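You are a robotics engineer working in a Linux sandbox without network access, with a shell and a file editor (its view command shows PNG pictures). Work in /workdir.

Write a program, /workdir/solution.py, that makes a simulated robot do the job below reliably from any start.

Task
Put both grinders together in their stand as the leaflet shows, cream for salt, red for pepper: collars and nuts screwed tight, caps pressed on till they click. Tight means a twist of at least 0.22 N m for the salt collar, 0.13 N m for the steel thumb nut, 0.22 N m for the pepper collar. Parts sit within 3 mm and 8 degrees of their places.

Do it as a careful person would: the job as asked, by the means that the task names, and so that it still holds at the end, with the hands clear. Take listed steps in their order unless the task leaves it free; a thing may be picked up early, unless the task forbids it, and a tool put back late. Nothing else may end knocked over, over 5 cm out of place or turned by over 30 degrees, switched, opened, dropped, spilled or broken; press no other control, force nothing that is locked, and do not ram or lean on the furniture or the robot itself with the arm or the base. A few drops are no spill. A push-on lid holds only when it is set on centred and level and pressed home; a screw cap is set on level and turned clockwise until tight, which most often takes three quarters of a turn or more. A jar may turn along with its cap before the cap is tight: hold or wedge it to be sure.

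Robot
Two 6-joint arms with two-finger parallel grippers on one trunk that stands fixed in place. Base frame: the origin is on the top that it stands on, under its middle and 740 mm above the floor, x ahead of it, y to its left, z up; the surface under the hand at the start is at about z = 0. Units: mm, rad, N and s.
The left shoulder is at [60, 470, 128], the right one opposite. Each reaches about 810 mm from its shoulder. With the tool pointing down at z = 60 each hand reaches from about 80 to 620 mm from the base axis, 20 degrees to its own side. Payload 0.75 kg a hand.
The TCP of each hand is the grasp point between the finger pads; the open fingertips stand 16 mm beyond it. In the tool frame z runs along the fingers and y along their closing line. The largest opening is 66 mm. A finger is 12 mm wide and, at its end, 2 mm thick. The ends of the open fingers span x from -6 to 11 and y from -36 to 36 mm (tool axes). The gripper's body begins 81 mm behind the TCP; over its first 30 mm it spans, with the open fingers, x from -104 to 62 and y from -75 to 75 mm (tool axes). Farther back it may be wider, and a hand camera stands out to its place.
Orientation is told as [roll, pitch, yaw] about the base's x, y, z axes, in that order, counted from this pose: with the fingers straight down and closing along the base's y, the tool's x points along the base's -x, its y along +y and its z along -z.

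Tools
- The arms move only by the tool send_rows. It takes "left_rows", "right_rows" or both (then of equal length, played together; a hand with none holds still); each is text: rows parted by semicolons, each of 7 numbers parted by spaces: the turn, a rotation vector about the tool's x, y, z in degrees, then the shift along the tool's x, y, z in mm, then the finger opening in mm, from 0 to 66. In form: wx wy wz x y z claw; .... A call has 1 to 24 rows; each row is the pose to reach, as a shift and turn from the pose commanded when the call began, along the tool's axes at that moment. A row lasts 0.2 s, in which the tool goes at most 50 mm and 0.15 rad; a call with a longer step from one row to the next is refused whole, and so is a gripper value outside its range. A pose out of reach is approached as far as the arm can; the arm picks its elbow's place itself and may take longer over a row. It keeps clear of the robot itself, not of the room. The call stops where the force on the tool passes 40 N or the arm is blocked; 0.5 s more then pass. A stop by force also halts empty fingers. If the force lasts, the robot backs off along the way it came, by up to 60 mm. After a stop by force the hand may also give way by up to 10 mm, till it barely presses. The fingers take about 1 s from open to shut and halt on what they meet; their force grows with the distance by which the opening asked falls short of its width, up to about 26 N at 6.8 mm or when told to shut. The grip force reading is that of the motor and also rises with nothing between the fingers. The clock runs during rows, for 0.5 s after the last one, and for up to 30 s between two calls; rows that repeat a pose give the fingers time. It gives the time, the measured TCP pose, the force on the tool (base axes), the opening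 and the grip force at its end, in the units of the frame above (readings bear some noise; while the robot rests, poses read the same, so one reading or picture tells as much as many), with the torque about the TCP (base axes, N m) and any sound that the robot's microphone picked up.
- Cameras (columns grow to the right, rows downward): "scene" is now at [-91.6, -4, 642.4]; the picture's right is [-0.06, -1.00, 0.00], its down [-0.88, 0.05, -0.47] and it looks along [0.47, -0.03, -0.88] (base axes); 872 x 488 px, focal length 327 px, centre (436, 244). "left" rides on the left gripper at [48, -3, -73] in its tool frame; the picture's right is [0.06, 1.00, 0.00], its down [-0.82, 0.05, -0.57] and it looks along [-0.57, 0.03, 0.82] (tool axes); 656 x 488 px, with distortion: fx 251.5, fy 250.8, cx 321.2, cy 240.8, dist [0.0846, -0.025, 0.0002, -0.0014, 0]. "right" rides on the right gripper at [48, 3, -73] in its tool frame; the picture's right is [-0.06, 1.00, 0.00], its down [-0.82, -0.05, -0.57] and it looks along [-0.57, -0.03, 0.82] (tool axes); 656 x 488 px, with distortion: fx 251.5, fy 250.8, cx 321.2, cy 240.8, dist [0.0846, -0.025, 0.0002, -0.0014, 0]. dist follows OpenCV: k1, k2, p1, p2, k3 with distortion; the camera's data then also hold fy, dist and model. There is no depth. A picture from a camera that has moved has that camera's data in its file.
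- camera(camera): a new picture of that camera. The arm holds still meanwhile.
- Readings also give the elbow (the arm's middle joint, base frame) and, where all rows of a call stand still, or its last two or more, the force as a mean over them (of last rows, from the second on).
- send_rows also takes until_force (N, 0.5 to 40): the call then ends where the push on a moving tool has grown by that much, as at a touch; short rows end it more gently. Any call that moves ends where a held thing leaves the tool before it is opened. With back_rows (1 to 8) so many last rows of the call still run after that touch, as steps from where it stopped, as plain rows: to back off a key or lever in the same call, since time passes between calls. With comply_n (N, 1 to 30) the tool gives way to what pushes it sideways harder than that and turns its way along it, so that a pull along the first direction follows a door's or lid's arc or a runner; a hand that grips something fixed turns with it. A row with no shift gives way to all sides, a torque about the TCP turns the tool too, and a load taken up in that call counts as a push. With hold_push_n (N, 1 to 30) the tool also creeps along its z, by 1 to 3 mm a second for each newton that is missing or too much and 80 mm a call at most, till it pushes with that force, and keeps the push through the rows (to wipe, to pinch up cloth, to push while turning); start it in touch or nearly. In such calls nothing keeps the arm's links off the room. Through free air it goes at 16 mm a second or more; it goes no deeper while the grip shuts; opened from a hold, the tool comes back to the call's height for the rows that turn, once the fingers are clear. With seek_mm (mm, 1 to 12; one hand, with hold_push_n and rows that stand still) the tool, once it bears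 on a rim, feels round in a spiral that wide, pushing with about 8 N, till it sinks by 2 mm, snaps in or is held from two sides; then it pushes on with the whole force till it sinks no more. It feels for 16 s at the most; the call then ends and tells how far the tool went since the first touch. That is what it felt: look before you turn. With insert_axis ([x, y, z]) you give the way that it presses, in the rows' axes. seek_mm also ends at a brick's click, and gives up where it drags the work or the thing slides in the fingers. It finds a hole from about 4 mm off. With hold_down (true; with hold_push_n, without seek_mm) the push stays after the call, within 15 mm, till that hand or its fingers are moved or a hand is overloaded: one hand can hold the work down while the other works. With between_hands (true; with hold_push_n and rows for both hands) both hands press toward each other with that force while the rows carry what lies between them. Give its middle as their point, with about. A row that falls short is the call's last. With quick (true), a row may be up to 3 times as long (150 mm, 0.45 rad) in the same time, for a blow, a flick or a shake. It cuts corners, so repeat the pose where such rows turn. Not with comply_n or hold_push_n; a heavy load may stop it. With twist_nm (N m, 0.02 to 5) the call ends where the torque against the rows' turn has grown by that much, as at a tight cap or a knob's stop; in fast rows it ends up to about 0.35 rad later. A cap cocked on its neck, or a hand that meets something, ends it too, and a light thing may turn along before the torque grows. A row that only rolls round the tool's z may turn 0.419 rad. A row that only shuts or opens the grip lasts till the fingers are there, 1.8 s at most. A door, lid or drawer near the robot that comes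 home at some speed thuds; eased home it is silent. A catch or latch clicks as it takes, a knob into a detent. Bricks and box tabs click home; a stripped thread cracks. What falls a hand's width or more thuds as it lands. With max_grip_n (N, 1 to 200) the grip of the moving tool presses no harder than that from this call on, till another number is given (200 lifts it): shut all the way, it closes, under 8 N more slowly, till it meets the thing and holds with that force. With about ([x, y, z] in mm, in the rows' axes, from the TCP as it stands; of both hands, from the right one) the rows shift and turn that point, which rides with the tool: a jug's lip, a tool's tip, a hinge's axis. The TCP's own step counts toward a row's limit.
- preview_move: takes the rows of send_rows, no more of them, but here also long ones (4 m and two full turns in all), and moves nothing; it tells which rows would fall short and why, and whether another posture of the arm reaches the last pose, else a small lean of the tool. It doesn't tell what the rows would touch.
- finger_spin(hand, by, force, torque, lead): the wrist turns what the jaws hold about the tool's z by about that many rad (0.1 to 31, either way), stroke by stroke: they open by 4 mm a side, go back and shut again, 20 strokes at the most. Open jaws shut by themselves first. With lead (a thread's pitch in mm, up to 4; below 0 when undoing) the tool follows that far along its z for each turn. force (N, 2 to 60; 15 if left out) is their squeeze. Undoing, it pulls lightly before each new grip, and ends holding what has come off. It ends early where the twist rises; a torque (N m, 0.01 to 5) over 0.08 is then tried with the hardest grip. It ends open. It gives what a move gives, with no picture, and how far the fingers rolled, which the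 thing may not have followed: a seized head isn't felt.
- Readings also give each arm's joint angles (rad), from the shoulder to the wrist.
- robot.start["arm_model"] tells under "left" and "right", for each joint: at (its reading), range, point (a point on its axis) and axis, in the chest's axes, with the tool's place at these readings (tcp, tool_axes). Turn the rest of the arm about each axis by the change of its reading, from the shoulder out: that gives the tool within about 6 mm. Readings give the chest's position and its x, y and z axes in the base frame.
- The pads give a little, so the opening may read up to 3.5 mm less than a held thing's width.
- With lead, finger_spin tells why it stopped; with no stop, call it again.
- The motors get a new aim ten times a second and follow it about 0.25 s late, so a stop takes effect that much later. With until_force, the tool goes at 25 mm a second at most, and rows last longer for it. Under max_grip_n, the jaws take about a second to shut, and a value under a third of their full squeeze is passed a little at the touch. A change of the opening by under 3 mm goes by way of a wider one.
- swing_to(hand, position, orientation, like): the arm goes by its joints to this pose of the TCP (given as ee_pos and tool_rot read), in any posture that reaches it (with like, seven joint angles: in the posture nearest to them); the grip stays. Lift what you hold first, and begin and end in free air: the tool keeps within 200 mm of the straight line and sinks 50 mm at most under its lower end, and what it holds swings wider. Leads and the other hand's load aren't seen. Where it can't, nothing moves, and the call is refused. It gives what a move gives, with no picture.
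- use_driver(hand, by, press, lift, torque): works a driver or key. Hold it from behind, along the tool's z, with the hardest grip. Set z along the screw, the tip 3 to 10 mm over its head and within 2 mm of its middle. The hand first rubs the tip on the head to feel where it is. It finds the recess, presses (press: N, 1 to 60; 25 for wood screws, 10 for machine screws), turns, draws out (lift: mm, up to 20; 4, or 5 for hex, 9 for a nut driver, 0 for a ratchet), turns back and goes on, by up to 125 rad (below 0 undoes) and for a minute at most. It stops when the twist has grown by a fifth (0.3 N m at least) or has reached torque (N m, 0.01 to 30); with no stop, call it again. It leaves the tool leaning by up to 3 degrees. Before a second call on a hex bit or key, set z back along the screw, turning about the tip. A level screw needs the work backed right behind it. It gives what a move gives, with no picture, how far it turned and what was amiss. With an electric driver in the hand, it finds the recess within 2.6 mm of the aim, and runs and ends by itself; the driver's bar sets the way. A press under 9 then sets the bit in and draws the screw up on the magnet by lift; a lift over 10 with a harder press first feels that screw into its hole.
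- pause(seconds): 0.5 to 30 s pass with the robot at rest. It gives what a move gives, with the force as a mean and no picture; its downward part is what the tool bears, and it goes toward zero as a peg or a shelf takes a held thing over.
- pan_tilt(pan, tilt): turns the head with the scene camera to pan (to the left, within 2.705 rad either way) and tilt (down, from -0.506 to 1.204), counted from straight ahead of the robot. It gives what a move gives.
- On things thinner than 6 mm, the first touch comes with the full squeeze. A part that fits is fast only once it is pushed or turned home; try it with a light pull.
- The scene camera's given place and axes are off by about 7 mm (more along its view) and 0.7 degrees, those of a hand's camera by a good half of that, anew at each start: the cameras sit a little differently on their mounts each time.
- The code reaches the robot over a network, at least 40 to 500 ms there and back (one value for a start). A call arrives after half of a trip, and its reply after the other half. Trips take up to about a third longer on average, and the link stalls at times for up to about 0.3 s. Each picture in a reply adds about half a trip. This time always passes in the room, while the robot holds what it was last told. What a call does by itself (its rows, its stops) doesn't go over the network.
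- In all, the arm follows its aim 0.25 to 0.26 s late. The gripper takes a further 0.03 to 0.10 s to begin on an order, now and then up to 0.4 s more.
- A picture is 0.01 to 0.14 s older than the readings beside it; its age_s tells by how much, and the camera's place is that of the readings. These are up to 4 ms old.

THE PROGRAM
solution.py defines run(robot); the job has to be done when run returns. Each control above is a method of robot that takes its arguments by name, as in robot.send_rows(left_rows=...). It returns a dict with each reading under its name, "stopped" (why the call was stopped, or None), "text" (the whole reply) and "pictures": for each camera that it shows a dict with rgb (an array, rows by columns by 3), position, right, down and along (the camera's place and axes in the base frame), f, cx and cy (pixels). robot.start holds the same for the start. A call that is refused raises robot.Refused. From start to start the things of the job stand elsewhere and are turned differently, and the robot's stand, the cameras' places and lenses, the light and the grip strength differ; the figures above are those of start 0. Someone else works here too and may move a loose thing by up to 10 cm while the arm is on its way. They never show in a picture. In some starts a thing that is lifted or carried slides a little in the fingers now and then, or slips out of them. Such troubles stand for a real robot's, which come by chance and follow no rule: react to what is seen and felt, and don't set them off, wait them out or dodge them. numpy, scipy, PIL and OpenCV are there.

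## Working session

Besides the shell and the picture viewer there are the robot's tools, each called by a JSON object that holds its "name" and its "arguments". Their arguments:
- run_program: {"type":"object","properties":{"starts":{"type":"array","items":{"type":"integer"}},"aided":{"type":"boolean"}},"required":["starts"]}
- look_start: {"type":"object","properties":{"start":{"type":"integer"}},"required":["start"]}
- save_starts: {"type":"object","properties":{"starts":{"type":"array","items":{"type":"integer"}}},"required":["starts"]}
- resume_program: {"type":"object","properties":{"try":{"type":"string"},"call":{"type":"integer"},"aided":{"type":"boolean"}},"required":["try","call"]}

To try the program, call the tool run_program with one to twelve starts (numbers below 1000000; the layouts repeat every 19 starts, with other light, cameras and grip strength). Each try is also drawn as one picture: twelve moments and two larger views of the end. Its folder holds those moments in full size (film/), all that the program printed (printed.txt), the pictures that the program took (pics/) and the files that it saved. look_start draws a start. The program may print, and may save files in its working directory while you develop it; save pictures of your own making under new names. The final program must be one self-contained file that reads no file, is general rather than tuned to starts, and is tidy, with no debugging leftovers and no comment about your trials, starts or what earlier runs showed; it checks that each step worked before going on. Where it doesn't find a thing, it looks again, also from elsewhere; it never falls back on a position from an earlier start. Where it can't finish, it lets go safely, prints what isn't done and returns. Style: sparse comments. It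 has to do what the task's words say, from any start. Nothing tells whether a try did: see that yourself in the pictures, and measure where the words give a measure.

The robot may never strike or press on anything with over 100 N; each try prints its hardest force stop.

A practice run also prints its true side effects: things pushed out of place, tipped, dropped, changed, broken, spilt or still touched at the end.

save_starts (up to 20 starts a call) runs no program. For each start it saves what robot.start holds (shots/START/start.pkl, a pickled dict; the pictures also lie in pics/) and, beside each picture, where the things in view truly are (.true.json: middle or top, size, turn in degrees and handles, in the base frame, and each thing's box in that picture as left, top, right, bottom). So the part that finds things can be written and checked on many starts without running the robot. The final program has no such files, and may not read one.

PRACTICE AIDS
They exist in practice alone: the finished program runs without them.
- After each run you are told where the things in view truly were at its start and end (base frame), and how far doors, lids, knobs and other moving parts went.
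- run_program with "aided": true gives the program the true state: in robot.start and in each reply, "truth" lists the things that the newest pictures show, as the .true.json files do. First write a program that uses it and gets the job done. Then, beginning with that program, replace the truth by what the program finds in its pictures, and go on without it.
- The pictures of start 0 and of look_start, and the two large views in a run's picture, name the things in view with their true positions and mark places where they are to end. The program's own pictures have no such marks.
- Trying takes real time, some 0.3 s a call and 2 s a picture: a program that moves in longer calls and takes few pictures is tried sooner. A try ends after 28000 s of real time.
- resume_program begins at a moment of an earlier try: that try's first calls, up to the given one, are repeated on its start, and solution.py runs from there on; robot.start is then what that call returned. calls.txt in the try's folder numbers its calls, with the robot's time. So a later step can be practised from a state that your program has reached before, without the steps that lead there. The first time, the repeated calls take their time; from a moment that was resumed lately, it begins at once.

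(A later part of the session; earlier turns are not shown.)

```bash
cd /workdir; for s in 76 87; do echo "=== $s"; grep -v -E "  bear" runs/027_start$s/notes.txt | awk '$1>70' | cut -c1-260 | tail -n +1 | head -120; done
```

```text
=== 76
88 CK survey
90   go [-0.4  0.1 -0.6 -0.2  0.1  0.2] dq [-2.0 -0.4  2.6  3.5 -2.3 -0.2] F [ 0.5 -0.3  1.5] 6
90 pick salt jar [239.8 329.2   4.0] [-0.6 -1.8 -1.5] 0.52 yaw -0.00 lean 0.00
92   go [ 0.6  0.9 -0.1  0.2  0.0 -0.1] dq [-2.3  1.4 -1.0 -3.3  2.1 -2.4] F [ 0.7 -0.1  0.8] 4
93   go [ 0.6 -0.5 -0.3  0.1  0.2  0.1] dq [ 1.2  5.8 -4.5 -1.4  2.3  2.8] F [0.8 0.3 1.0] 1
94 gripped 51.30 miss [ 0.6 -0.5 -0.3] seen [-0.8 -1.7 -0.5] in hand [ 1.3 -1.1 60.4] 0.41
98   go [-0.6  0.3 -0.4 -0.1 -0.1  0.1] dq [ 2.0 -2.8  5.3 -1.9 -5.2  4.3] F [ 0.6  0.1 -0.4] 14
98 inspect far 51.30 in hand [-1.0 -0.7 64.8] ax[ 0.6 -0.1] 0.41 target [ 0.3 -0.5 -0.6] 0.63
100   go [-1.7  3.5 -0.4  0.2  0.1 -0.1] dq [ 1.5 -9.6 16.4  0.3 -3.9 -0.9] F [-0.5  0.5 -1.4] 3
101   go [-0.9  2.0 -3.0  0.7  0.2 -0.2] dq [-0.5  4.3  3.9  2.2  4.1 -5.1] F [-0.8  3.0 -1.9] 3
101 inspect near 51.30 in hand [-1.0 -0.7 64.9] ax[ 0.6 -0.2] 0.41 target [-1.5  0.3 -0.0] 0.45
101    off [-1.4  2.5  0.0] 19.10 probe 0
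102   go [ 1.6 -2.1 -1.1 -0.1 -0.4 -0.3] dq [-0.9  6.4 -6.6 -3.8 -3.7 -2.0] F [-0.2  1.3 -1.7] 1
102    off [ 2.1 -2.5  0.0] 18.05 probe 0
103   go [ 0.7 -1.2  0.0  0.3 -0.1  0.1] dq [-0.1  0.1 -0.3 -2.1 -3.6  5.7] F [ 0.0  2.0 -1.5] 1
103    off [ 0.8 -0.9  0.0] 18.09 probe 0
104   go [-0.1  0.0  0.2  0.7  0.1  0.2] dq [ 0.6  0.2 -1.1 -1.2  4.4  2.2] F [-2.0  1.5 -1.2] 1
105   go [-0.6 -0.2  1.0  1.2  0.4  0.2] dq [ 0.1 -1.1 -0.3  2.5  0.2 -0.8] F [-0.9  2.5 -1.1] 1
105    foot [-1.0  1.2 14.0] for 13 F -1.10
106   go [2.0 0.4 1.1 1.7 0.5 0.5] dq [-5.8  1.0 -3.3 -0.6  1.6 -0.6] F [-0.2  2.1 -2.0] 1
106    foot [ 1.5  2.3 10.1] for 9 F -2.00
107   go [ 1.4  1.1 -3.9  0.5  0.1  0.3] dq [-3.1  8.3  0.7 -1.3 -0.1 -0.6] F [ 2.3 -3.8 -1.7] 1
108   go [-0.5 -0.6  2.5 -0.1  0.0  0.1] dq [ 1.1 -2.5 -4.8  0.6  6.1 -0.6] F [ 1.2 -2.5 -1.6] 1
108    foot [-0.5 -0.7  0.6] for -1.86 F -1.60
109   go [-0.7 -0.3  0.9 -0.4 -0.3 -0.0] dq [ 2.5 -5.9  6.1 -2.3 -8.2  1.6] F [0.6 0.6 6.0] 1
109    foot [-0.3 -0.7 -3.9] for -4.86 F 6.00
110   go [-0.6 -0.4  3.9 -0.4 -0.2  0.1] dq [ 2.6 -9.1  0.7 -2.3  0.7  0.1] F [-1.9  5.3  7.9] 1
110    foot [-0.4 -0.8 -4.0] for -7.86 F 7.90
110 peck jar [-0.4 -0.8 -4.0] rest 0
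113   go [ 0.4 -0.7 -3.1  0.4  0.1 -0.0] dq [-0.7 10.5 -5.4  0.2  1.7 -1.1] F [ 0.3 -1.0 -1.0] 3
114   go [ 0.7  0.2 -0.4 -0.2  0.2 -0.2] dq [-1.7 -2.7  5.6  0.8 -7.5 -3.5] F [-0.4  0.3 -2.5] 3
114 measure salt jar [ 0.1  0.1 -0.8] ax[-0.3 -0.2] 0.54 group 0.50 [-2.4 -2.4 -4.8] seat 0
117   go [ 0.5 -1.4  0.1 -0.1 -0.1  0.2] dq [ 1.3  3.4 -3.7 -1.0 -1.6  4.7] F [ 0.8 -2.1 -0.4] 9
117 CK saltjar
119   go [-0.4 -0.2  1.0  0.0  0.0  0.2] dq [-0.2 -2.5 -1.5  0.8  4.5 -3.3] F [0.7 0.0 1.2] 5
119 pick pepper jar [ 242.9 -348.3    4.0] [-0.3  0.0 -0.1] 0.68 yaw -0.00 lean 0.00
121   go [-0.3 -0.1 -0.4 -0.1  0.0 -0.1] dq [ 2.5  0.7  1.0 -2.9 -0.5  9.3] F [-0.1  0.0  1.0] 4
122   go [-0.2  0.2  0.3 -0.2  0.1  0.2] dq [ 1.6  1.9 -2.9 -0.9  5.1 -2.2] F [ 1.0 -0.4  2.3] 1
124 gripped 51.00 miss [-0.2  0.2  0.3] seen [-0.0 -0.5  0.2] in hand [ 0.7  0.0 59.8] 0.69
127   go [ 0.3 -1.9 -1.7 -0.5  0.1 -0.0] dq [-1.8  1.0  4.6 -1.1  2.8 -1.1] F [-0.4 -3.0 -3.1] 13
127 inspect far 51.00 in hand [ 0.7  0.4 59.7] ax[ 0.3 -0.5] 0.67 target [-1.1 -1.8 -0.2] 0.64
129   go [-1.8  0.6  0.6  0.2  0.1  0.1] dq [ 3.1 -2.3  1.4  3.0 -2.3 -0.3] F [ 0.0 -0.2  0.2] 4
130   go [-0.8 -0.6  0.3  0.2 -0.1 -0.2] dq [ 1.6 -5.1  6.8 -0.3 -5.5  5.0] F [-0.4  0.9  0.1] 1
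130 inspect near 51.00 in hand [ 0.7  0.2 59.8] ax[ 0.2 -0.3] 0.79 target [1.3 0.6 0.1] 0.49
130    off [-2.2 -1.2  0.0] 22.22 probe 0
131   go [-0.7 -1.9 -3.6 -0.5 -0.2 -0.1] dq [-1.2  7.6  1.3  1.5  4.9  0.1] F [-1.1 -1.8 -0.9] 1
131    off [-0.3 -1.6  0.0] 18.61 probe 0
132   go [ 0.1  0.2  0.2 -0.1 -0.3 -0.1] dq [-0.9 -0.2 -0.3  0.6 -0.2 -1.1] F [ 0.4 -0.4 -0.4] 1
132    off [0.4 0.1 0.0] 18.78 probe 0
133   go [ 0.2  1.0  3.4 -0.4 -0.5 -0.1] dq [ 2.2 -7.3 -0.5 -4.4 -1.1  3.9] F [-1.2 -2.7  3.6] 1
133    foot [ 0.7  0.6 16.4] for 13 F 3.60
134   go [-0.5  0.7 -0.0 -1.2 -0.1 -0.0] dq [-0.1  0.2  0.7  2.9 -2.6 -2.7] F [-0.6 -0.3  0.1] 1
134    foot [-0.3 -0.6  9.0] for 9 F 0.10
135   go [-0.0  0.8  0.4 -0.5 -0.0  0.0] dq [ 1.9  4.8 -9.1 -3.1  9.9  2.3] F [-0.2 -0.5  4.6] 3
135    foot [0.0 0.3 0.4] for 0 F 4.60
136   go [ 0.1  0.7  3.1 -0.2  0.1 -0.0] dq [-1.8 -2.8 -7.0  3.3 10.0 -2.1] F [-2.1 -4.4 13.9] 1
136    foot [0.0 0.4 0.1] for -3 F 13.90
136 peck jar [0.0 0.4 0.1] rest 0
140   go [-0.3 -0.9 -4.0 -0.5  0.1  0.1] dq [ 0.4  7.2  3.1 -1.0 -1.5 -0.6] F [-0.1  0.6 -1.7] 3
141   go [ 0.5  0.2  0.8 -0.1  0.2 -0.3] dq [-0.2  1.6 -5.0 -1.3  5.3  4.8] F [1.0 4.0 0.3] 3
141 measure pepper jar [ 0.2 -0.1 -0.0] ax[-0.0  0.1] 0.60 group 0.51 [-0.8  0.8 -2.4] seat 0
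144   go [ 1.8  1.0 -0.6  0.2 -0.1  0.2] dq [-3.8  3.7 -1.2 -0.6 -6.7 -6.8] F [0.9 2.2 0.1] 9
144 CK pepperjar
144 preview [145.4 327.6  23.2] -0.00 row 2 (row 2: the arm would meet the robot's body; short by 30.0 mm and 0.0 rad; no clear posture reaches the last pose from here; it does with the tool turned by [0.0, 0.2
147   go [ 0.5  0.0 -0.9  0.1  0.1  0.1] dq [-2.4  5.3 -0.3 -0.5 -2.9  1.1] F [-0.5 -0.2  1.3] 8
147 pick salt seal [144.5 324.1  11.0] [-0.1  1.0 -2.1] 0.89 yaw -0.26 lean 0.00
149   go [ 1.1 -0.1 -0.6  0.2  0.2 -0.5] dq [ -6.2   7.7  -3.5   1.4  -0.5 -15.8] F [-0.4 -0.1  0.9] 3
150   go [ 1.2 -1.6  3.5 -0.2 -0.3 -0.5] dq [  2.0 -10.4  -7.6  -3.9  11.9  -3.6] F [-3.3  7.4 34.7] 1
150   go [ 1.3 -1.7  3.5 -0.3 -0.4 -0.5] dq [  1.8 -11.1  -6.9  -3.7  10.5  -3.8] F [-4.7  6.2 38.3] 1
151 STOP stopped in row 1 (left hand): the force on the tool passed its limit at 40 N (the readings F [ 0.4 -1.4  3.8] T [19.0  5.0  3.0]
152 MISHAP the left arm was stopped
152 preview [145.3 329.3  23.2] 0.26 row 2 (row 2: the arm would meet the robot's body; short by 13.0 mm and 0.0 rad; no clear posture reaches the last pose from here; it does with the tool turned by [0.14, 0.
152 preview [145.0 330.1  23.2] 0.52 row 2 (row 2: the arm would meet the robot's body; short by 21.0 mm and 0.0 rad; no clear posture reaches the last pose from here; it does with the tool turned by [0.07, 0.
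157   go [-0.7 -0.1  0.7  0.0  0.2  0.1] dq [ 1.0 -1.1 -2.1  3.0  5.7  1.5] F [-0.6  0.4  0.7] 19
157 pick salt seal [144.4 325.1  11.0] [ 0.4 -1.5 -2.0] 0.88 yaw -1.57 lean 0.00
159   go [-0.1  1.1  0.3  0.1  0.0 -0.3] dq [-1.8 -3.9  1.9 -0.7  3.7 -5.6] F [-0.2 -0.1  1.2] 3
160   go [ 0.1  0.4  3.7  0.0 -0.1 -0.2] dq [  2.3 -15.5  -4.4  -4.3  19.7   5.8] F [-3.8  9.9 31.8] 1
161 STOP stopped in row 1 (left hand): the force on the tool passed its limit at 41 N (the readings F [-1.6  1.2  6.7] T [  5.0 -25.0   1.0]
162 MISHAP the left arm was stopped
162 preview [145.7 327.8  23.2] 0.26 row 2 (row 2: the arm would meet the robot's body; short by 19.0 mm and 0.0 rad; no clear posture reaches the last pose from here; it does with the tool turned by [-0.07, 0
162 preview [145.4 328.5  23.2] 0.52 row 2 (row 2: the arm would meet the robot's body; short by 18.0 mm and 0.0 rad; no clear posture reaches the last pose from here; it does with the tool turned by [0.07, 0.
162 preview [145.8 327.0  23.2] -0.00 row 2 (row 2: the arm would meet the robot's body; short by 25.0 mm and 0.0 rad; no clear posture reaches the last pose from here; it does with the tool turned by [0.0, 0.2
167   go [ 0.9 -0.0  0.3  0.2  0.1 -0.0] dq [-3.5  4.5 -4.4 -0.7  4.2 -3.0] F [-1.0  0.1  1.6] 17
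167 pick salt seal [144.8 323.6  11.0] [ 0.3 -0.7 -2.0] 0.90 yaw -0.52 lean 0.00
168   go [-0.1  0.7  0.1  0.1  0.2  0.1] dq [-1.4 -1.0  0.3  0.1  3.5 -1.1] F [-0.2  0.1  0.8] 3
169   go [ 0.2 -0.5  3.7 -0.1  0.1  0.0] dq [ -1.1 -11.8  -7.0   2.2  18.8  -2.3] F [-5.7  9.6 29.8] 1
170 STOP stopped in row 1 (left hand): the force on the tool passed its limit at 48 N (the readings F [-0.3 -0.1  5.4] T [-4.0  7.0 -1.0]
171 MISHAP the left arm was stopped
171 preview [146.0 327.1  23.2] 0.26 row 2 (row 2: the arm would meet the robot's body; short by 6.0 mm and 0.0 rad; another posture of the arm reaches the last pose)
171 preview [145.7 327.8  23.2] 0.52 row 2 (row 2: the arm would meet the robot's body; short by 14.0 mm and 0.0 rad; another posture of the arm reaches the last pose)
175   go [ 0.6  0.0 -0.6  0.1  0.1  0.3] dq [-3.2  4.4 -0.9 -0.3 -1.4  1.9] F [0.0 0.1 0.8] 12
175 pick salt seal [145.1 322.8  11.0] [ 0.4 -1.8 -2.2] 0.91 yaw -0.00 lean 0.00
176   go [ 1.3 -0.4  0.2  0.2  0.1  0.1] dq [-5.3  6.4 -6.0  0.2  3.8 -4.8] F [-0.4 -0.6  0.9] 3
178   go [ 1.2 -2.6  3.6 -0.4 -0.4 -0.0] dq [ 4.0 -9.6 -8.7 -3.5  9.5  5.8] F [-2.1  2.8 29.9] 1
179 STOP stopped in row 1 (left hand): the force on the tool passed its limit at 47 N (the readings F [ 0.2 -2.9  2.9] T [12.0  5.0  0.0]
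180 MISHAP the left arm was stopped
183   go [ 0.9 -0.2  0.3  0.1 -0.0  0.5] dq [-2.5  2.2 -3.0 -1.6  1.9  7.8] F [ 0.4 -0.7  1.6] 12
183 pick salt seal [145.5 321.0  11.0] [ 0.5 -0.7 -2.0] 0.88 yaw 0.52 lean 0.00
184   go [ 0.8  0.7  0.0 -0.2  0.0  0.1] dq [-7.0 -2.6  2.1  1.7 -1.9 -6.1] F [-0.1 -0.7  1.8] 3
185   go [ 1.7 -0.9  3.8 -0.5 -0.2  0.1] dq [ -7.7 -14.9  -5.3   2.9  11.6  -7.7] F [-1.1  2.8 28.2] 1
186   go [ 1.7 -1.1  3.8 -0.4 -0.6  0.0] dq [  1.0 -15.6  -4.6  -7.3   9.4   6.2] F [ 0.2  5.8 36.1] 1
187   go [ 1.3 -0.7  0.0 -0.3 -0.4  0.0] dq [-1.6  0.6 -0.6 -3.3 -5.5 -3.6] F [ 3.2 -1.3 20.9] 1
188 STOP stopped in row 1 (left hand): the force on the tool passed its limit at 40 N (the readings F [ 0.6 -1.1  1.5] T [ 4.0 12.0  4.0]
189 MISHAP the left arm was stopped
194   go [-0.1 -0.2  0.1  0.1 -0.1  0.4] dq [ 6.6  0.3 -0.5 -3.5  0.6 13.2] F [-0.1 -0.4  2.3] 17
194 pick salt seal [146.0 320.3  11.0] [ 1.3 -3.1 -2.3] 0.85 yaw 1.57 lean 0.00
196   go [ 1.2 -0.3 -0.1 -0.1 -0.1  0.3] dq [-5.5  2.0 -1.0  0.6 -3.2 -1.1] F [-0.6 -0.2  1.6] 3
196   go [ 1.4 -1.0  3.7 -0.4 -0.4  0.6] dq [ -1.1 -15.2  -4.6  -3.5  10.8  11.5] F [-3.9  9.2 31.9] 1
198 STOP stopped in row 1 (left hand): the force on the tool passed its limit at 40 N (the readings F [ 0.2 -0.9  3.5] T [ 2.0 21.0  2.0]
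199 MISHAP the left arm was stopped
203   go [ 0.6  0.2 -0.4 -0.1 -0.2  0.2] dq [-0.6 -1.1  2.4 -2.7 -4.2  3.4] F [-0.6  1.3 -1.3] 17
204   go [ 1.8 -0.2  1.6  0.1 -0.0  0.1] dq [-6.6 -3.8 -2.0  0.9 -0.8 -8.1] F [-0.6 -1.8 -1.5] 1
=== 87
94 CK survey
96   go [-0.8 -1.1  0.0  0.1 -0.1  0.1] dq [ 3.9  3.6 -4.5 -2.6  1.5  5.2] F [ 0.3  2.8 -0.8] 8
99   go [-0.0  0.2 -0.1 -0.1 -0.2  0.1] dq [ 2.4 -2.2  2.4 -2.9 -2.6  3.8] F [ 1.0 -1.5  1.0] 6
102   go [-0.5  0.0  0.2 -0.3 -0.2  0.0] dq [ 4.7 -5.4  1.9 -0.8 -2.7  4.8] F [-0.4 -0.9  0.3] 6
106   go [ 0.1  0.5 -0.5 -0.0  0.0 -0.1] dq [-1.0 -1.9  4.4  0.7 -3.2 -3.0] F [-1.5  2.0 -1.5] 10
108   go [ 0.1 -1.2 -0.5 -0.0  0.3  0.2] dq [-0.3  5.2 -3.6  3.6  0.9  2.1] F [ 1.6 -1.2  0.6] 6
111   go [-0.7 -0.1 -0.1 -0.1 -0.1 -0.1] dq [ 2.4 -3.4  3.0 -0.3 -2.4  1.3] F [ 0.4 -1.1  0.7] 6
111 confirmed [('head', 0.46), ('cap', 0.68), ('ring', 0.78), ('seal', 0.38), ('collar', 0.64), ('spring', 0.62), ('cone', 0.85), ('washer', 0.68), ('nut', 0.73)]
111 find jar [(0.22, array([240.9, 149.8,   2.2])), (0.2, array([187.5, 321.2,   5.1])), (0.18, array([ 45.1, 367.1,   2.3])), (0.16, array([83.1, 75.4,  3.9]))]
111 MISHAP the jar cannot be found within reach
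117   go [-0.3  1.2 -0.3  0.0 -0.1  0.0] dq [ 1.7 -3.6  5.3 -2.4 -1.2  2.0] F [-0.7  2.7  0.0] 10
120   go [ 1.3  0.1  0.4 -0.2 -0.2 -0.0] dq [-3.0 -1.9  0.4 -2.7 -1.9 -2.6] F [ 0.6 -1.9  0.3] 6
123   go [-1.9 -0.7  0.7 -0.3 -0.1  0.1] dq [13.1 -4.2 -0.1  0.6 -1.3 14.1] F [-0.1 -1.7  0.1] 6
127   go [ 3.4  0.8 -1.8 -0.1  0.0 -0.0] dq [-8.8  2.7  2.5  0.7 -5.9 -8.8] F [-1.4  2.5 -1.0] 10
129   go [ 1.4 -0.7  0.2  0.1  0.2  0.1] dq [-3.6  6.9 -7.7  1.8  4.2 -2.9] F [ 1.0 -2.3  1.1] 6
132   go [ 0.3 -0.1  1.2 -0.1 -0.0  0.1] dq [-1.6 -0.3 -3.7  1.2  2.9 -0.8] F [ 1.0 -1.1 -0.3] 6
132 confirmed [('head', 0.46), ('cap', 0.69), ('ring', 0.73), ('seal', 0.24), ('collar', 0.58), ('spring', 0.61), ('cone', 0.84), ('washer', 0.65), ('nut', 0.73)]
132 find jar [(0.23, array([240.9, 149.6,   2.3])), (0.21, array([187.7, 323.8,   3.8])), (0.19, array([ 44.6, 366.4,   3.8])), (0.15, array([84.0, 74.7,  2.2]))]
138   go [ 0.9  1.2 -1.5  0.2 -0.1 -0.4] dq [-2.3  1.1  4.1 -2.9 -3.2 -7.6] F [-0.1  2.7  0.8] 8
138 pick salt jar [240.9 149.6   4.0] [-3.3 -4.2 -0.0] 0.05 yaw -0.00 lean 0.00
138 MISHAP the jar cannot be found within reach
141   go [ 1.6 -0.7 -0.4  0.2 -0.0  0.1] dq [-3.9  5.0 -4.9 -0.3  2.8 -2.8] F [-0.7  1.3 -1.5] 7
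144   go [ 2.3 -0.7 -0.6 -0.2 -0.1  0.1] dq [-7.8  1.5  0.9 -0.5 -6.3 -5.8] F [ 1.1 -2.0  1.0] 6
147   go [-2.2  0.4 -0.3 -0.2  0.0 -0.1] dq [10.4 -6.4  4.0  2.1 -0.6  9.5] F [ 0.3 -1.3  0.1] 6
150   go [ 1.4  1.0  0.3  0.0  0.1 -0.1] dq [-5.3 -0.3 -0.5  2.0  1.9 -7.4] F [-2.1  2.2 -1.0] 10
153   go [ 1.2  0.4 -1.5  0.1  0.1  0.3] dq [-4.0  3.6  1.2  0.3 -2.4  0.9] F [ 0.8 -2.0  0.8] 6
156   go [ 1.1 -1.4  1.0 -0.3 -0.0  0.2] dq [-2.1  3.0 -5.6  4.5 -0.9  0.3] F [ 1.1 -1.1  0.8] 6
156 confirmed [('head', 0.44), ('cap', 0.67), ('ring', 0.75), ('seal', 0.23), ('collar', 0.59), ('spring', 0.63), ('cone', 0.86), ('washer', 0.69), ('nut', 0.76)]
156 find jar [(0.23, array([240.9, 149.9,   2.1])), (0.2, array([ 49.4, 366.6,   3.0])), (0.18, array([187.5, 321.2,   4.7])), (0.15, array([83.5, 73.1,  4.8]))]
162   go [ 0.3  0.8 -0.4  0.2 -0.2  0.0] dq [ 0.7 -0.6  2.0 -5.1 -0.5  3.1] F [-1.2  2.1 -1.1] 8
162 pick salt jar [240.9 149.9   4.0] [-3.3 -4.1 -0.1] 0.05 yaw -0.00 lean 0.00
162 MISHAP the jar cannot be found within reach
165   go [-0.2  0.1 -1.3  0.2 -0.1 -0.1] dq [ 1.5  2.5  1.2 -1.5  0.0 -0.2] F [-0.2  2.1 -1.0] 7
168   go [-0.5  0.2 -1.3 -0.2 -0.1 -0.0] dq [ 2.6 -2.4  6.5 -0.8 -7.1  2.8] F [ 0.8 -2.1  0.6] 6
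171   go [-0.2  0.4  2.4 -0.6 -0.2  0.0] dq [ -0.3 -10.0  -3.1   0.8   2.1  -0.3] F [ 0.6 -1.1  0.6] 6
174   go [ 2.4  0.5 -0.7 -0.2  0.2 -0.1] dq [-8.0  1.5  0.4  4.2 -3.0 -9.4] F [-2.0  2.0 -1.6] 10
177   go [ 0.3  1.2 -0.8 -0.0 -0.1  0.1] dq [-1.9 -3.2  6.0 -2.2 -4.4 -0.7] F [ 0.9 -1.1  1.2] 6
180   go [ 2.3 -0.3  1.4 -0.1 -0.1  0.2] dq [-5.7  4.9 -8.4  0.9  1.6 -2.8] F [ 1.7 -2.2  0.5] 6
180 confirmed [('head', 0.44), ('cap', 0.68), ('ring', 0.76), ('seal', 0.25), ('collar', 0.59), ('spring', 0.62), ('cone', 0.87), ('washer', 0.7), ('nut', 0.75)]
180 find jar [(0.24, array([241.1, 149.4,   1.6])), (0.21, array([ 44.8, 366.9,   4.8])), (0.2, array([188.1, 324.3,   3.6])), (0.16, array([83.9, 75.3,  2.5]))]
186   go [-1.2  0.1 -1.2  0.5  0.2 -0.0] dq [ 3.3  4.6 -1.7 -1.3  6.0  3.5] F [-0.2  1.3  0.5] 8
186 pick salt jar [241.1 149.4   4.0] [-5.9 -5.4  0.2] 0.05 yaw -0.00 lean 0.00
186 MISHAP the jar cannot be found within reach
190   go [-2.3  0.0  0.4 -0.1 -0.0  0.2] dq [ 6.3  1.5  0.9 -0.4 -0.1  9.4] F [-0.4 -0.4 -1.8] 7
192   go [ 0.9 -0.1  0.1 -0.1  0.0  0.1] dq [-4.2 -0.1 -0.1  0.9 -1.3 -3.3] F [ 0.1 -2.3  0.4] 6
195   go [ 0.1 -0.3 -1.3 -0.2  0.1  0.0] dq [-3.1 -1.0  4.9  2.4 -7.0 -3.0] F [ 0.5 -1.9  0.4] 6
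199   go [-0.4  0.8  0.5 -0.1  0.1 -0.1] dq [-1.1 -4.0  3.8  1.8 -1.0 -3.3] F [-1.3  1.8 -2.2] 10
202   go [-0.2 -0.7 -0.1  0.2  0.1  0.1] dq [ 2.6  4.1 -3.7 -1.2  3.7  3.8] F [ 1.6 -2.0  0.7] 6
204   go [-0.1  0.2  0.7 -0.1 -0.1 -0.1] dq [-1.1 -2.4 -0.4  0.7  0.9 -3.3] F [ 1.4 -2.1  0.2] 6
204 confirmed [('head', 0.47), ('cap', 0.64), ('ring', 0.74), ('seal', 0.3), ('collar', 0.57), ('spring', 0.59), ('cone', 0.81), ('washer', 0.65), ('nut', 0.72)]
204 find jar [(0.24, array([241.2, 149.4,   1.7])), (0.2, array([187.7, 321.1,   4.4])), (0.18, array([ 45.3, 366.8,   2.6])), (0.14, array([83.5, 73.3,  5.5]))]
211   go [-0.2  0.3 -0.1  0.2 -0.1  0.0] dq [ 1.8  0.2  0.2 -3.3  1.6  3.6] F [-0.9  1.4 -0.4] 8
211 pick salt jar [241.2 149.4   4.0] [-4.1 -5.5  0.0] 0.04 yaw -0.00 lean 0.00
211 MISHAP the jar cannot be found within reach
214   go [-0.4 -0.3 -1.3  0.1 -0.0  0.0] dq [ 1.4  1.8  2.0 -0.3 -2.9  1.5] F [ 0.8  2.0 -1.0] 7
216   go [-1.1 -2.4  1.8 -0.3 -0.1 -0.0] dq [ 6.2  2.5 -8.1 -0.5 -0.3  6.3] F [-0.3 -2.6  0.1] 6
219   go [ 0.4 -1.3  1.1 -0.3 -0.1  0.3] dq [ 0.7  0.5 -3.8 -0.0 -2.6  5.8] F [-0.2 -0.7  0.7] 6
223   go [-0.2  1.2  1.9 -0.0  0.1  0.3] dq [-2.0 -4.0 -0.8  1.9  5.0  2.8] F [-1.2  3.2 -2.0] 10
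226   go [-0.3 -0.6  1.8  0.3  0.1 -0.3] dq [ 3.0  3.3 -9.3 -1.7 10.8 -1.8] F [ 2.7 -2.2  0.9] 6
228   go [-0.2 -0.4 -0.6  0.0 -0.0  0.2] dq [ 2.5  0.7  1.5 -0.4 -2.1  5.5] F [ 1.1 -0.7  0.9] 6
228 confirmed [('head', 0.44), ('cap', 0.64), ('ring', 0.76), ('seal', 0.36), ('collar', 0.59), ('spring', 0.64), ('cone', 0.85), ('washer', 0.67), ('nut', 0.76)]
228 find jar [(0.23, array([241.2, 149.7,   2.0])), (0.2, array([188.3, 324.5,   2.9])), (0.18, array([ 49.8, 366.4,   3.2])), (0.16, array([83.8, 75.4,  2.7]))]
235   go [ 1.7  2.4 -0.6  0.2  0.0  0.0] dq [-6.3 -0.8  3.3 -1.7  1.3 -5.0] F [-2.5  2.7 -0.5] 8
235 pick salt jar [241.2 149.7   4.0] [-3.4 -4.0  0.2] 0.03 yaw -0.00 lean 0.00
235 MISHAP the jar cannot be found within reach
237   go [-0.0 -1.5 -1.3 -0.1 -0.1 -0.0] dq [ 3.7  3.6  1.1 -0.8 -7.6  4.1] F [ 1.3 -1.8  0.4] 6
239   go [-2.4 -1.6 -0.8 -0.3  0.3  0.2] dq [ 4.0 -2.5  5.2  1.3  5.0  0.4] F [-0.3 -3.0  0.5] 4
```

```bash
cd /workdir; for s in 76 87 88 77; do echo "=== $s"; grep -v -E "  bear|  go|preview" runs/027_start$s/notes.txt | awk '$1<=100' | cut -c1-260 | head -24; done; for s in 75 80 81 83 86 89 92 93; do grep -h calibration runs/027_start$s/notes.txt | cut -c1-200; done; ls -l --time-style=full-iso runs/027_start86/notes.txt runs/027_start75/notes.txt runs/027_start76/notes.txt
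```

```text
=== 76
2 mount [-1.0 -4.5  8.8  0.0  0.0 -0.0] 0.68
4 mount [-0.9  0.8  0.5  0.0 -0.0  0.0] 0.96
57 calibration 37 6 [1.6 1.2 1.1 1.0 0.9 0.8 0.7 0.6 0.5 0.3] [-0.2 -1.2  1.2  0.9  1.7  0.1]
57 calibration 31 6 [1.2 0.8 0.7 0.5 0.5 0.4 0.3 0.2] [-0.5 -0.4  0.7  1.2  1.1 -2.0]
57 confirmed [('collar', 0.7), ('head', 0.66), ('seal', 0.81), ('cap', 0.81), ('ring', 0.77)]
57 jar [239.8 329.2   3.8] 0.38
57 spring [ 59.5 164.8   5.4] 0.68
57 cone [ 95.0 205.7   3.6] 0.88
57 washer [ 57.4 244.3  10.7] 0.67
57 nut [ 55.2 321.5   3.6] 0.78
57 confirmed [('collar', 0.8), ('head', 0.79), ('seal', 0.93), ('cap', 0.75), ('ring', 0.8)]
57 jar [ 242.9 -348.3    4.0] 0.60
57 spring [  60.9 -187.7    4.9] 0.69
57 cone [  97.0 -228.0    4.3] 0.91
57 washer [  59.6 -267.1   11.8] 0.67
57 nut [  58.3 -344.8    4.4] 0.70
88 CK survey
90 pick salt jar [239.8 329.2   4.0] [-0.6 -1.8 -1.5] 0.52 yaw -0.00 lean 0.00
94 gripped 51.30 miss [ 0.6 -0.5 -0.3] seen [-0.8 -1.7 -0.5] in hand [ 1.3 -1.1 60.4] 0.41
98 inspect far 51.30 in hand [-1.0 -0.7 64.8] ax[ 0.6 -0.1] 0.41 target [ 0.3 -0.5 -0.6] 0.63
=== 87
2 mount [-2.4 -2.2  1.0  0.0  0.0  0.0] 0.99
5 mount [ 4.4 -1.2 -4.0  0.0  0.0 -0.0] 0.99
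63 calibration 24 5 [6.1 3.0 1.3 1.1 1.0 0.7 0.3] [-0.2 -1.1  0.2 -0.1  1.2  1.1]
63 calibration 34 5 [1.7 1.0 0.9 0.8 0.6 0.5 0.4 0.3 0.3] [-0.8 -0.7 -0.1  2.9  1.8 -4.4]
63 confirmed [('collar', 0.2), ('head', 0.44), ('cap', 0.79), ('ring', 0.74)]
63 seal [140.7 302.6   9.6] 0.61
63 collar [238.1 227.8   3.0] 0.64
63 spring [ 56.1 143.1   6.3] 0.64
63 cone [ 91.7 183.3   3.6] 0.86
63 washer [ 53.7 221.7  11.2] 0.68
63 nut [ 51.1 299.4   3.2] 0.77
63 confirmed [('collar', 0.76), ('head', 0.48), ('seal', 0.9), ('cap', 0.8), ('ring', 0.73)]
63 jar [ 234.5 -340.3    4.2] 0.51
63 spring [  40.8 -193.4    4.7] 0.58
63 cone [  80.1 -231.4    3.1] 0.90
63 washer [  45.8 -273.3   10.2] 0.70
63 nut [  50.3 -351.1    3.0] 0.72
94 CK survey
=== 88
2 mount [-0.7 -1.6  4.1 -0.0 -0.0  0.0] 0.71
4 mount [10.2  0.4 -2.6  0.0  0.0  0.0] 0.97
53 calibration 35 6 [1.6 1.4 1.3 1.1 0.9 0.7 0.6 0.4 0.2] [ 1.4 -1.6  0.9 -1.0 -1.8 -2.6]
53 calibration 37 6 [1.1 1.0 0.8 0.7 0.5 0.5 0.4 0.4 0.3 0.1] [-1.9 -0.4  0.3  3.7  2.4 -1.1]
53 confirmed [('collar', 0.71), ('head', 0.71), ('seal', 0.84), ('cap', 0.79), ('ring', 0.85)]
53 jar [248.3 311.0   3.8] 0.54
53 spring [ 53.3 166.3   5.2] 0.58
53 cone [ 92.8 203.6   3.6] 0.91
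53 washer [ 59.0 245.6  10.8] 0.62
53 nut [ 64.3 323.0   3.3] 0.71
53 confirmed [('collar', 0.79), ('head', 0.76), ('seal', 0.92), ('cap', 0.86), ('ring', 0.8)]
53 jar [ 244.3 -358.0    4.5] 0.56
53 spring [  62.4 -197.2    4.9] 0.52
53 cone [  98.4 -237.9    3.7] 0.91
53 washer [  60.9 -277.0   11.1] 0.61
53 nut [  59.6 -355.2    3.7] 0.76
84 CK survey
86 pick salt jar [248.3 311.0   4.0] [-1.1 -0.6 -1.0] 0.55 yaw -0.00 lean 0.00
90 gripped 51.20 miss [-0.3  0.0 -0.2] seen [-0.1 -2.0 -1.1] in hand [ 0.9 -1.1 61.4] 0.54
94 inspect far 51.20 in hand [-1.9 -0.8 64.4] ax[ 0.7 -0.4] 0.42 target [ 0.2  0.5 -0.3] 0.62
96 inspect near 51.20 in hand [-1.9 -0.8 64.4] ax[ 0.6 -0.2] 0.43 target [-0.5 -0.4 -0.1] 0.52
96    off [-0.9  2.0  0.0] 21.27 probe 0
97    off [-0.1 -0.4  0.0] 20.64 probe 0
98    foot [ 0.4 -2.6 14.9] for 13 F -1.40
=== 77
2 mount [-2.7 -3.0 -0.6 -0.0  0.0 -0.0] 1.00
5 mount [ 6.4  3.4 -6.3  0.0 -0.0  0.0] 0.97
62 calibration 31 5 [1.3 0.8 0.6 0.5 0.4 0.4 0.3 0.2] [-1.5 -0.7 -0.2  5.0 -0.6 -1.3]
62 calibration 31 5 [0.8 0.7 0.6 0.5 0.5 0.4 0.3 0.1] [-0.5 -0.4  0.1  1.3  0.3  2.1]
62 confirmed [('collar', 0.77), ('head', 0.8), ('seal', 0.9), ('cap', 0.88), ('ring', 0.87)]
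62 jar [251.1 316.5   4.3] 0.66
62 spring [ 66.1 158.9   3.6] 0.65
62 cone [103.0 198.5   4.0] 0.87
62 washer [ 66.0 238.2  11.3] 0.66
62 nut [ 66.0 316.0   4.3] 0.73
62 confirmed [('collar', 0.79), ('head', 0.76), ('seal', 0.91), ('cap', 0.82), ('ring', 0.81)]
62 jar [ 249.8 -359.3    4.1] 0.57
62 spring [  66.4 -202.4    1.4] 0.42
62 cone [ 102.5 -241.3    4.0] 0.92
62 washer [  65.6 -280.9   11.3] 0.61
62 nut [  65.4 -358.8    3.7] 0.78
92 CK survey
95 pick salt jar [251.1 316.5   4.0] [ 0.3 -0.3 -0.1] 0.65 yaw -0.00 lean 0.00
99 gripped 51.20 miss [0.5 0.4 0.2] seen [0.1 0.9 0.7] in hand [ 2.3 -0.0 60.3] 0.70
66 calibration 33 5 [1.3 0.9 0.7 0.7 0.6 0.5 0.4 0.2 0.1] [-1.1  0.0 -1.2  2.1  1.5  0.1]
66 calibration 31 5 [0.9 0.8 0.7 0.6 0.5 0.4 0.3 0.2] [ 1.0  0.3  0.1 -1.8 -1.5 -2.0]
57 calibration 30 5 [1.4 1.0 0.8 0.7 0.6 0.6 0.4 0.2] [ 0.0 -0.6  0.3  0.5 -0.5 -0.9]
57 calibration 34 6 [6.6 1.2 0.9 0.8 0.7 0.7 0.5 0.4 0.4] [-1.0 -0.7  0.3  2.1  1.0 -0.6]
63 calibration 30 5 [2.0 1.1 0.9 0.7 0.6 0.5 0.4 0.2] [-1.5 -0.2  0.8  3.4 -0.4 -0.9]
63 calibration 33 6 [7.5 1.4 1.1 0.9 0.8 0.7 0.6 0.6 0.2] [ 1.2 -0.5 -0.3 -2.7 -1.2  1.8]
63 calibration 35 5 [1.3 1.1 0.7 0.6 0.5 0.4 0.3 0.3 0.2] [-0.2 -0.2  0.0  1.8 -0.9 -2.4]
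63 calibration 31 5 [1.4 0.8 0.6 0.5 0.5 0.4 0.3 0.2] [ 0.1  0.7  0.0 -2.2  1.6  0.5]
67 calibration 32 5 [1.1 0.9 0.6 0.6 0.5 0.4 0.3 0.2] [-0.6 -0.5  0.1  3.9 -0.4  1.8]
67 calibration 30 5 [1.5 1.2 0.7 0.7 0.5 0.4 0.3 0.2] [-0.8  0.5  0.2  1.1  1.5 -1.8]
60 calibration 32 6 [1.9 1.2 0.9 0.8 0.7 0.7 0.6 0.4] [-1.0 -0.7  0.5  2.1  1.0  0.9]
60 calibration 36 5 [1.6 1.2 1.1 0.8 0.7 0.6 0.5 0.4 0.2] [-1.0 -1.1  0.3  3.4  1.4 -1.1]
56 calibration 33 5 [3.1 1.2 0.7 0.7 0.6 0.5 0.3 0.3 0.2] [-0.3  0.0 -0.3 -0.2  1.8 -2.4]
56 calibration 35 6 [1.7 1.4 1.3 1.2 1.0 0.7 0.6 0.4 0.3] [ 0.7 -0.1  0.4 -0.7 -0.8  1.2]
55 calibration 32 4 [1.5 0.9 0.9 0.7 0.6 0.5 0.4 0.3] [-1.0 -0.6  0.5  2.2  0.1 -0.5]
55 calibration 33 6 [1.5 1.0 0.8 0.7 0.6 0.6 0.5 0.3 0.1] [-0.2 -0.1  0.5  1.9 -1.7 -2.6]
-rw-r--r-- 1 agent agent 77276 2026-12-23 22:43:28.072984872 +0000 runs/027_start75/notes.txt
-rw-r--r-- 1 agent agent 12791 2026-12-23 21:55:43.925113497 +0000 runs/027_start76/notes.txt
-rw-r--r-- 1 agent agent 81807 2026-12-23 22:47:16.338959846 +0000 runs/027_start86/notes.txt
```

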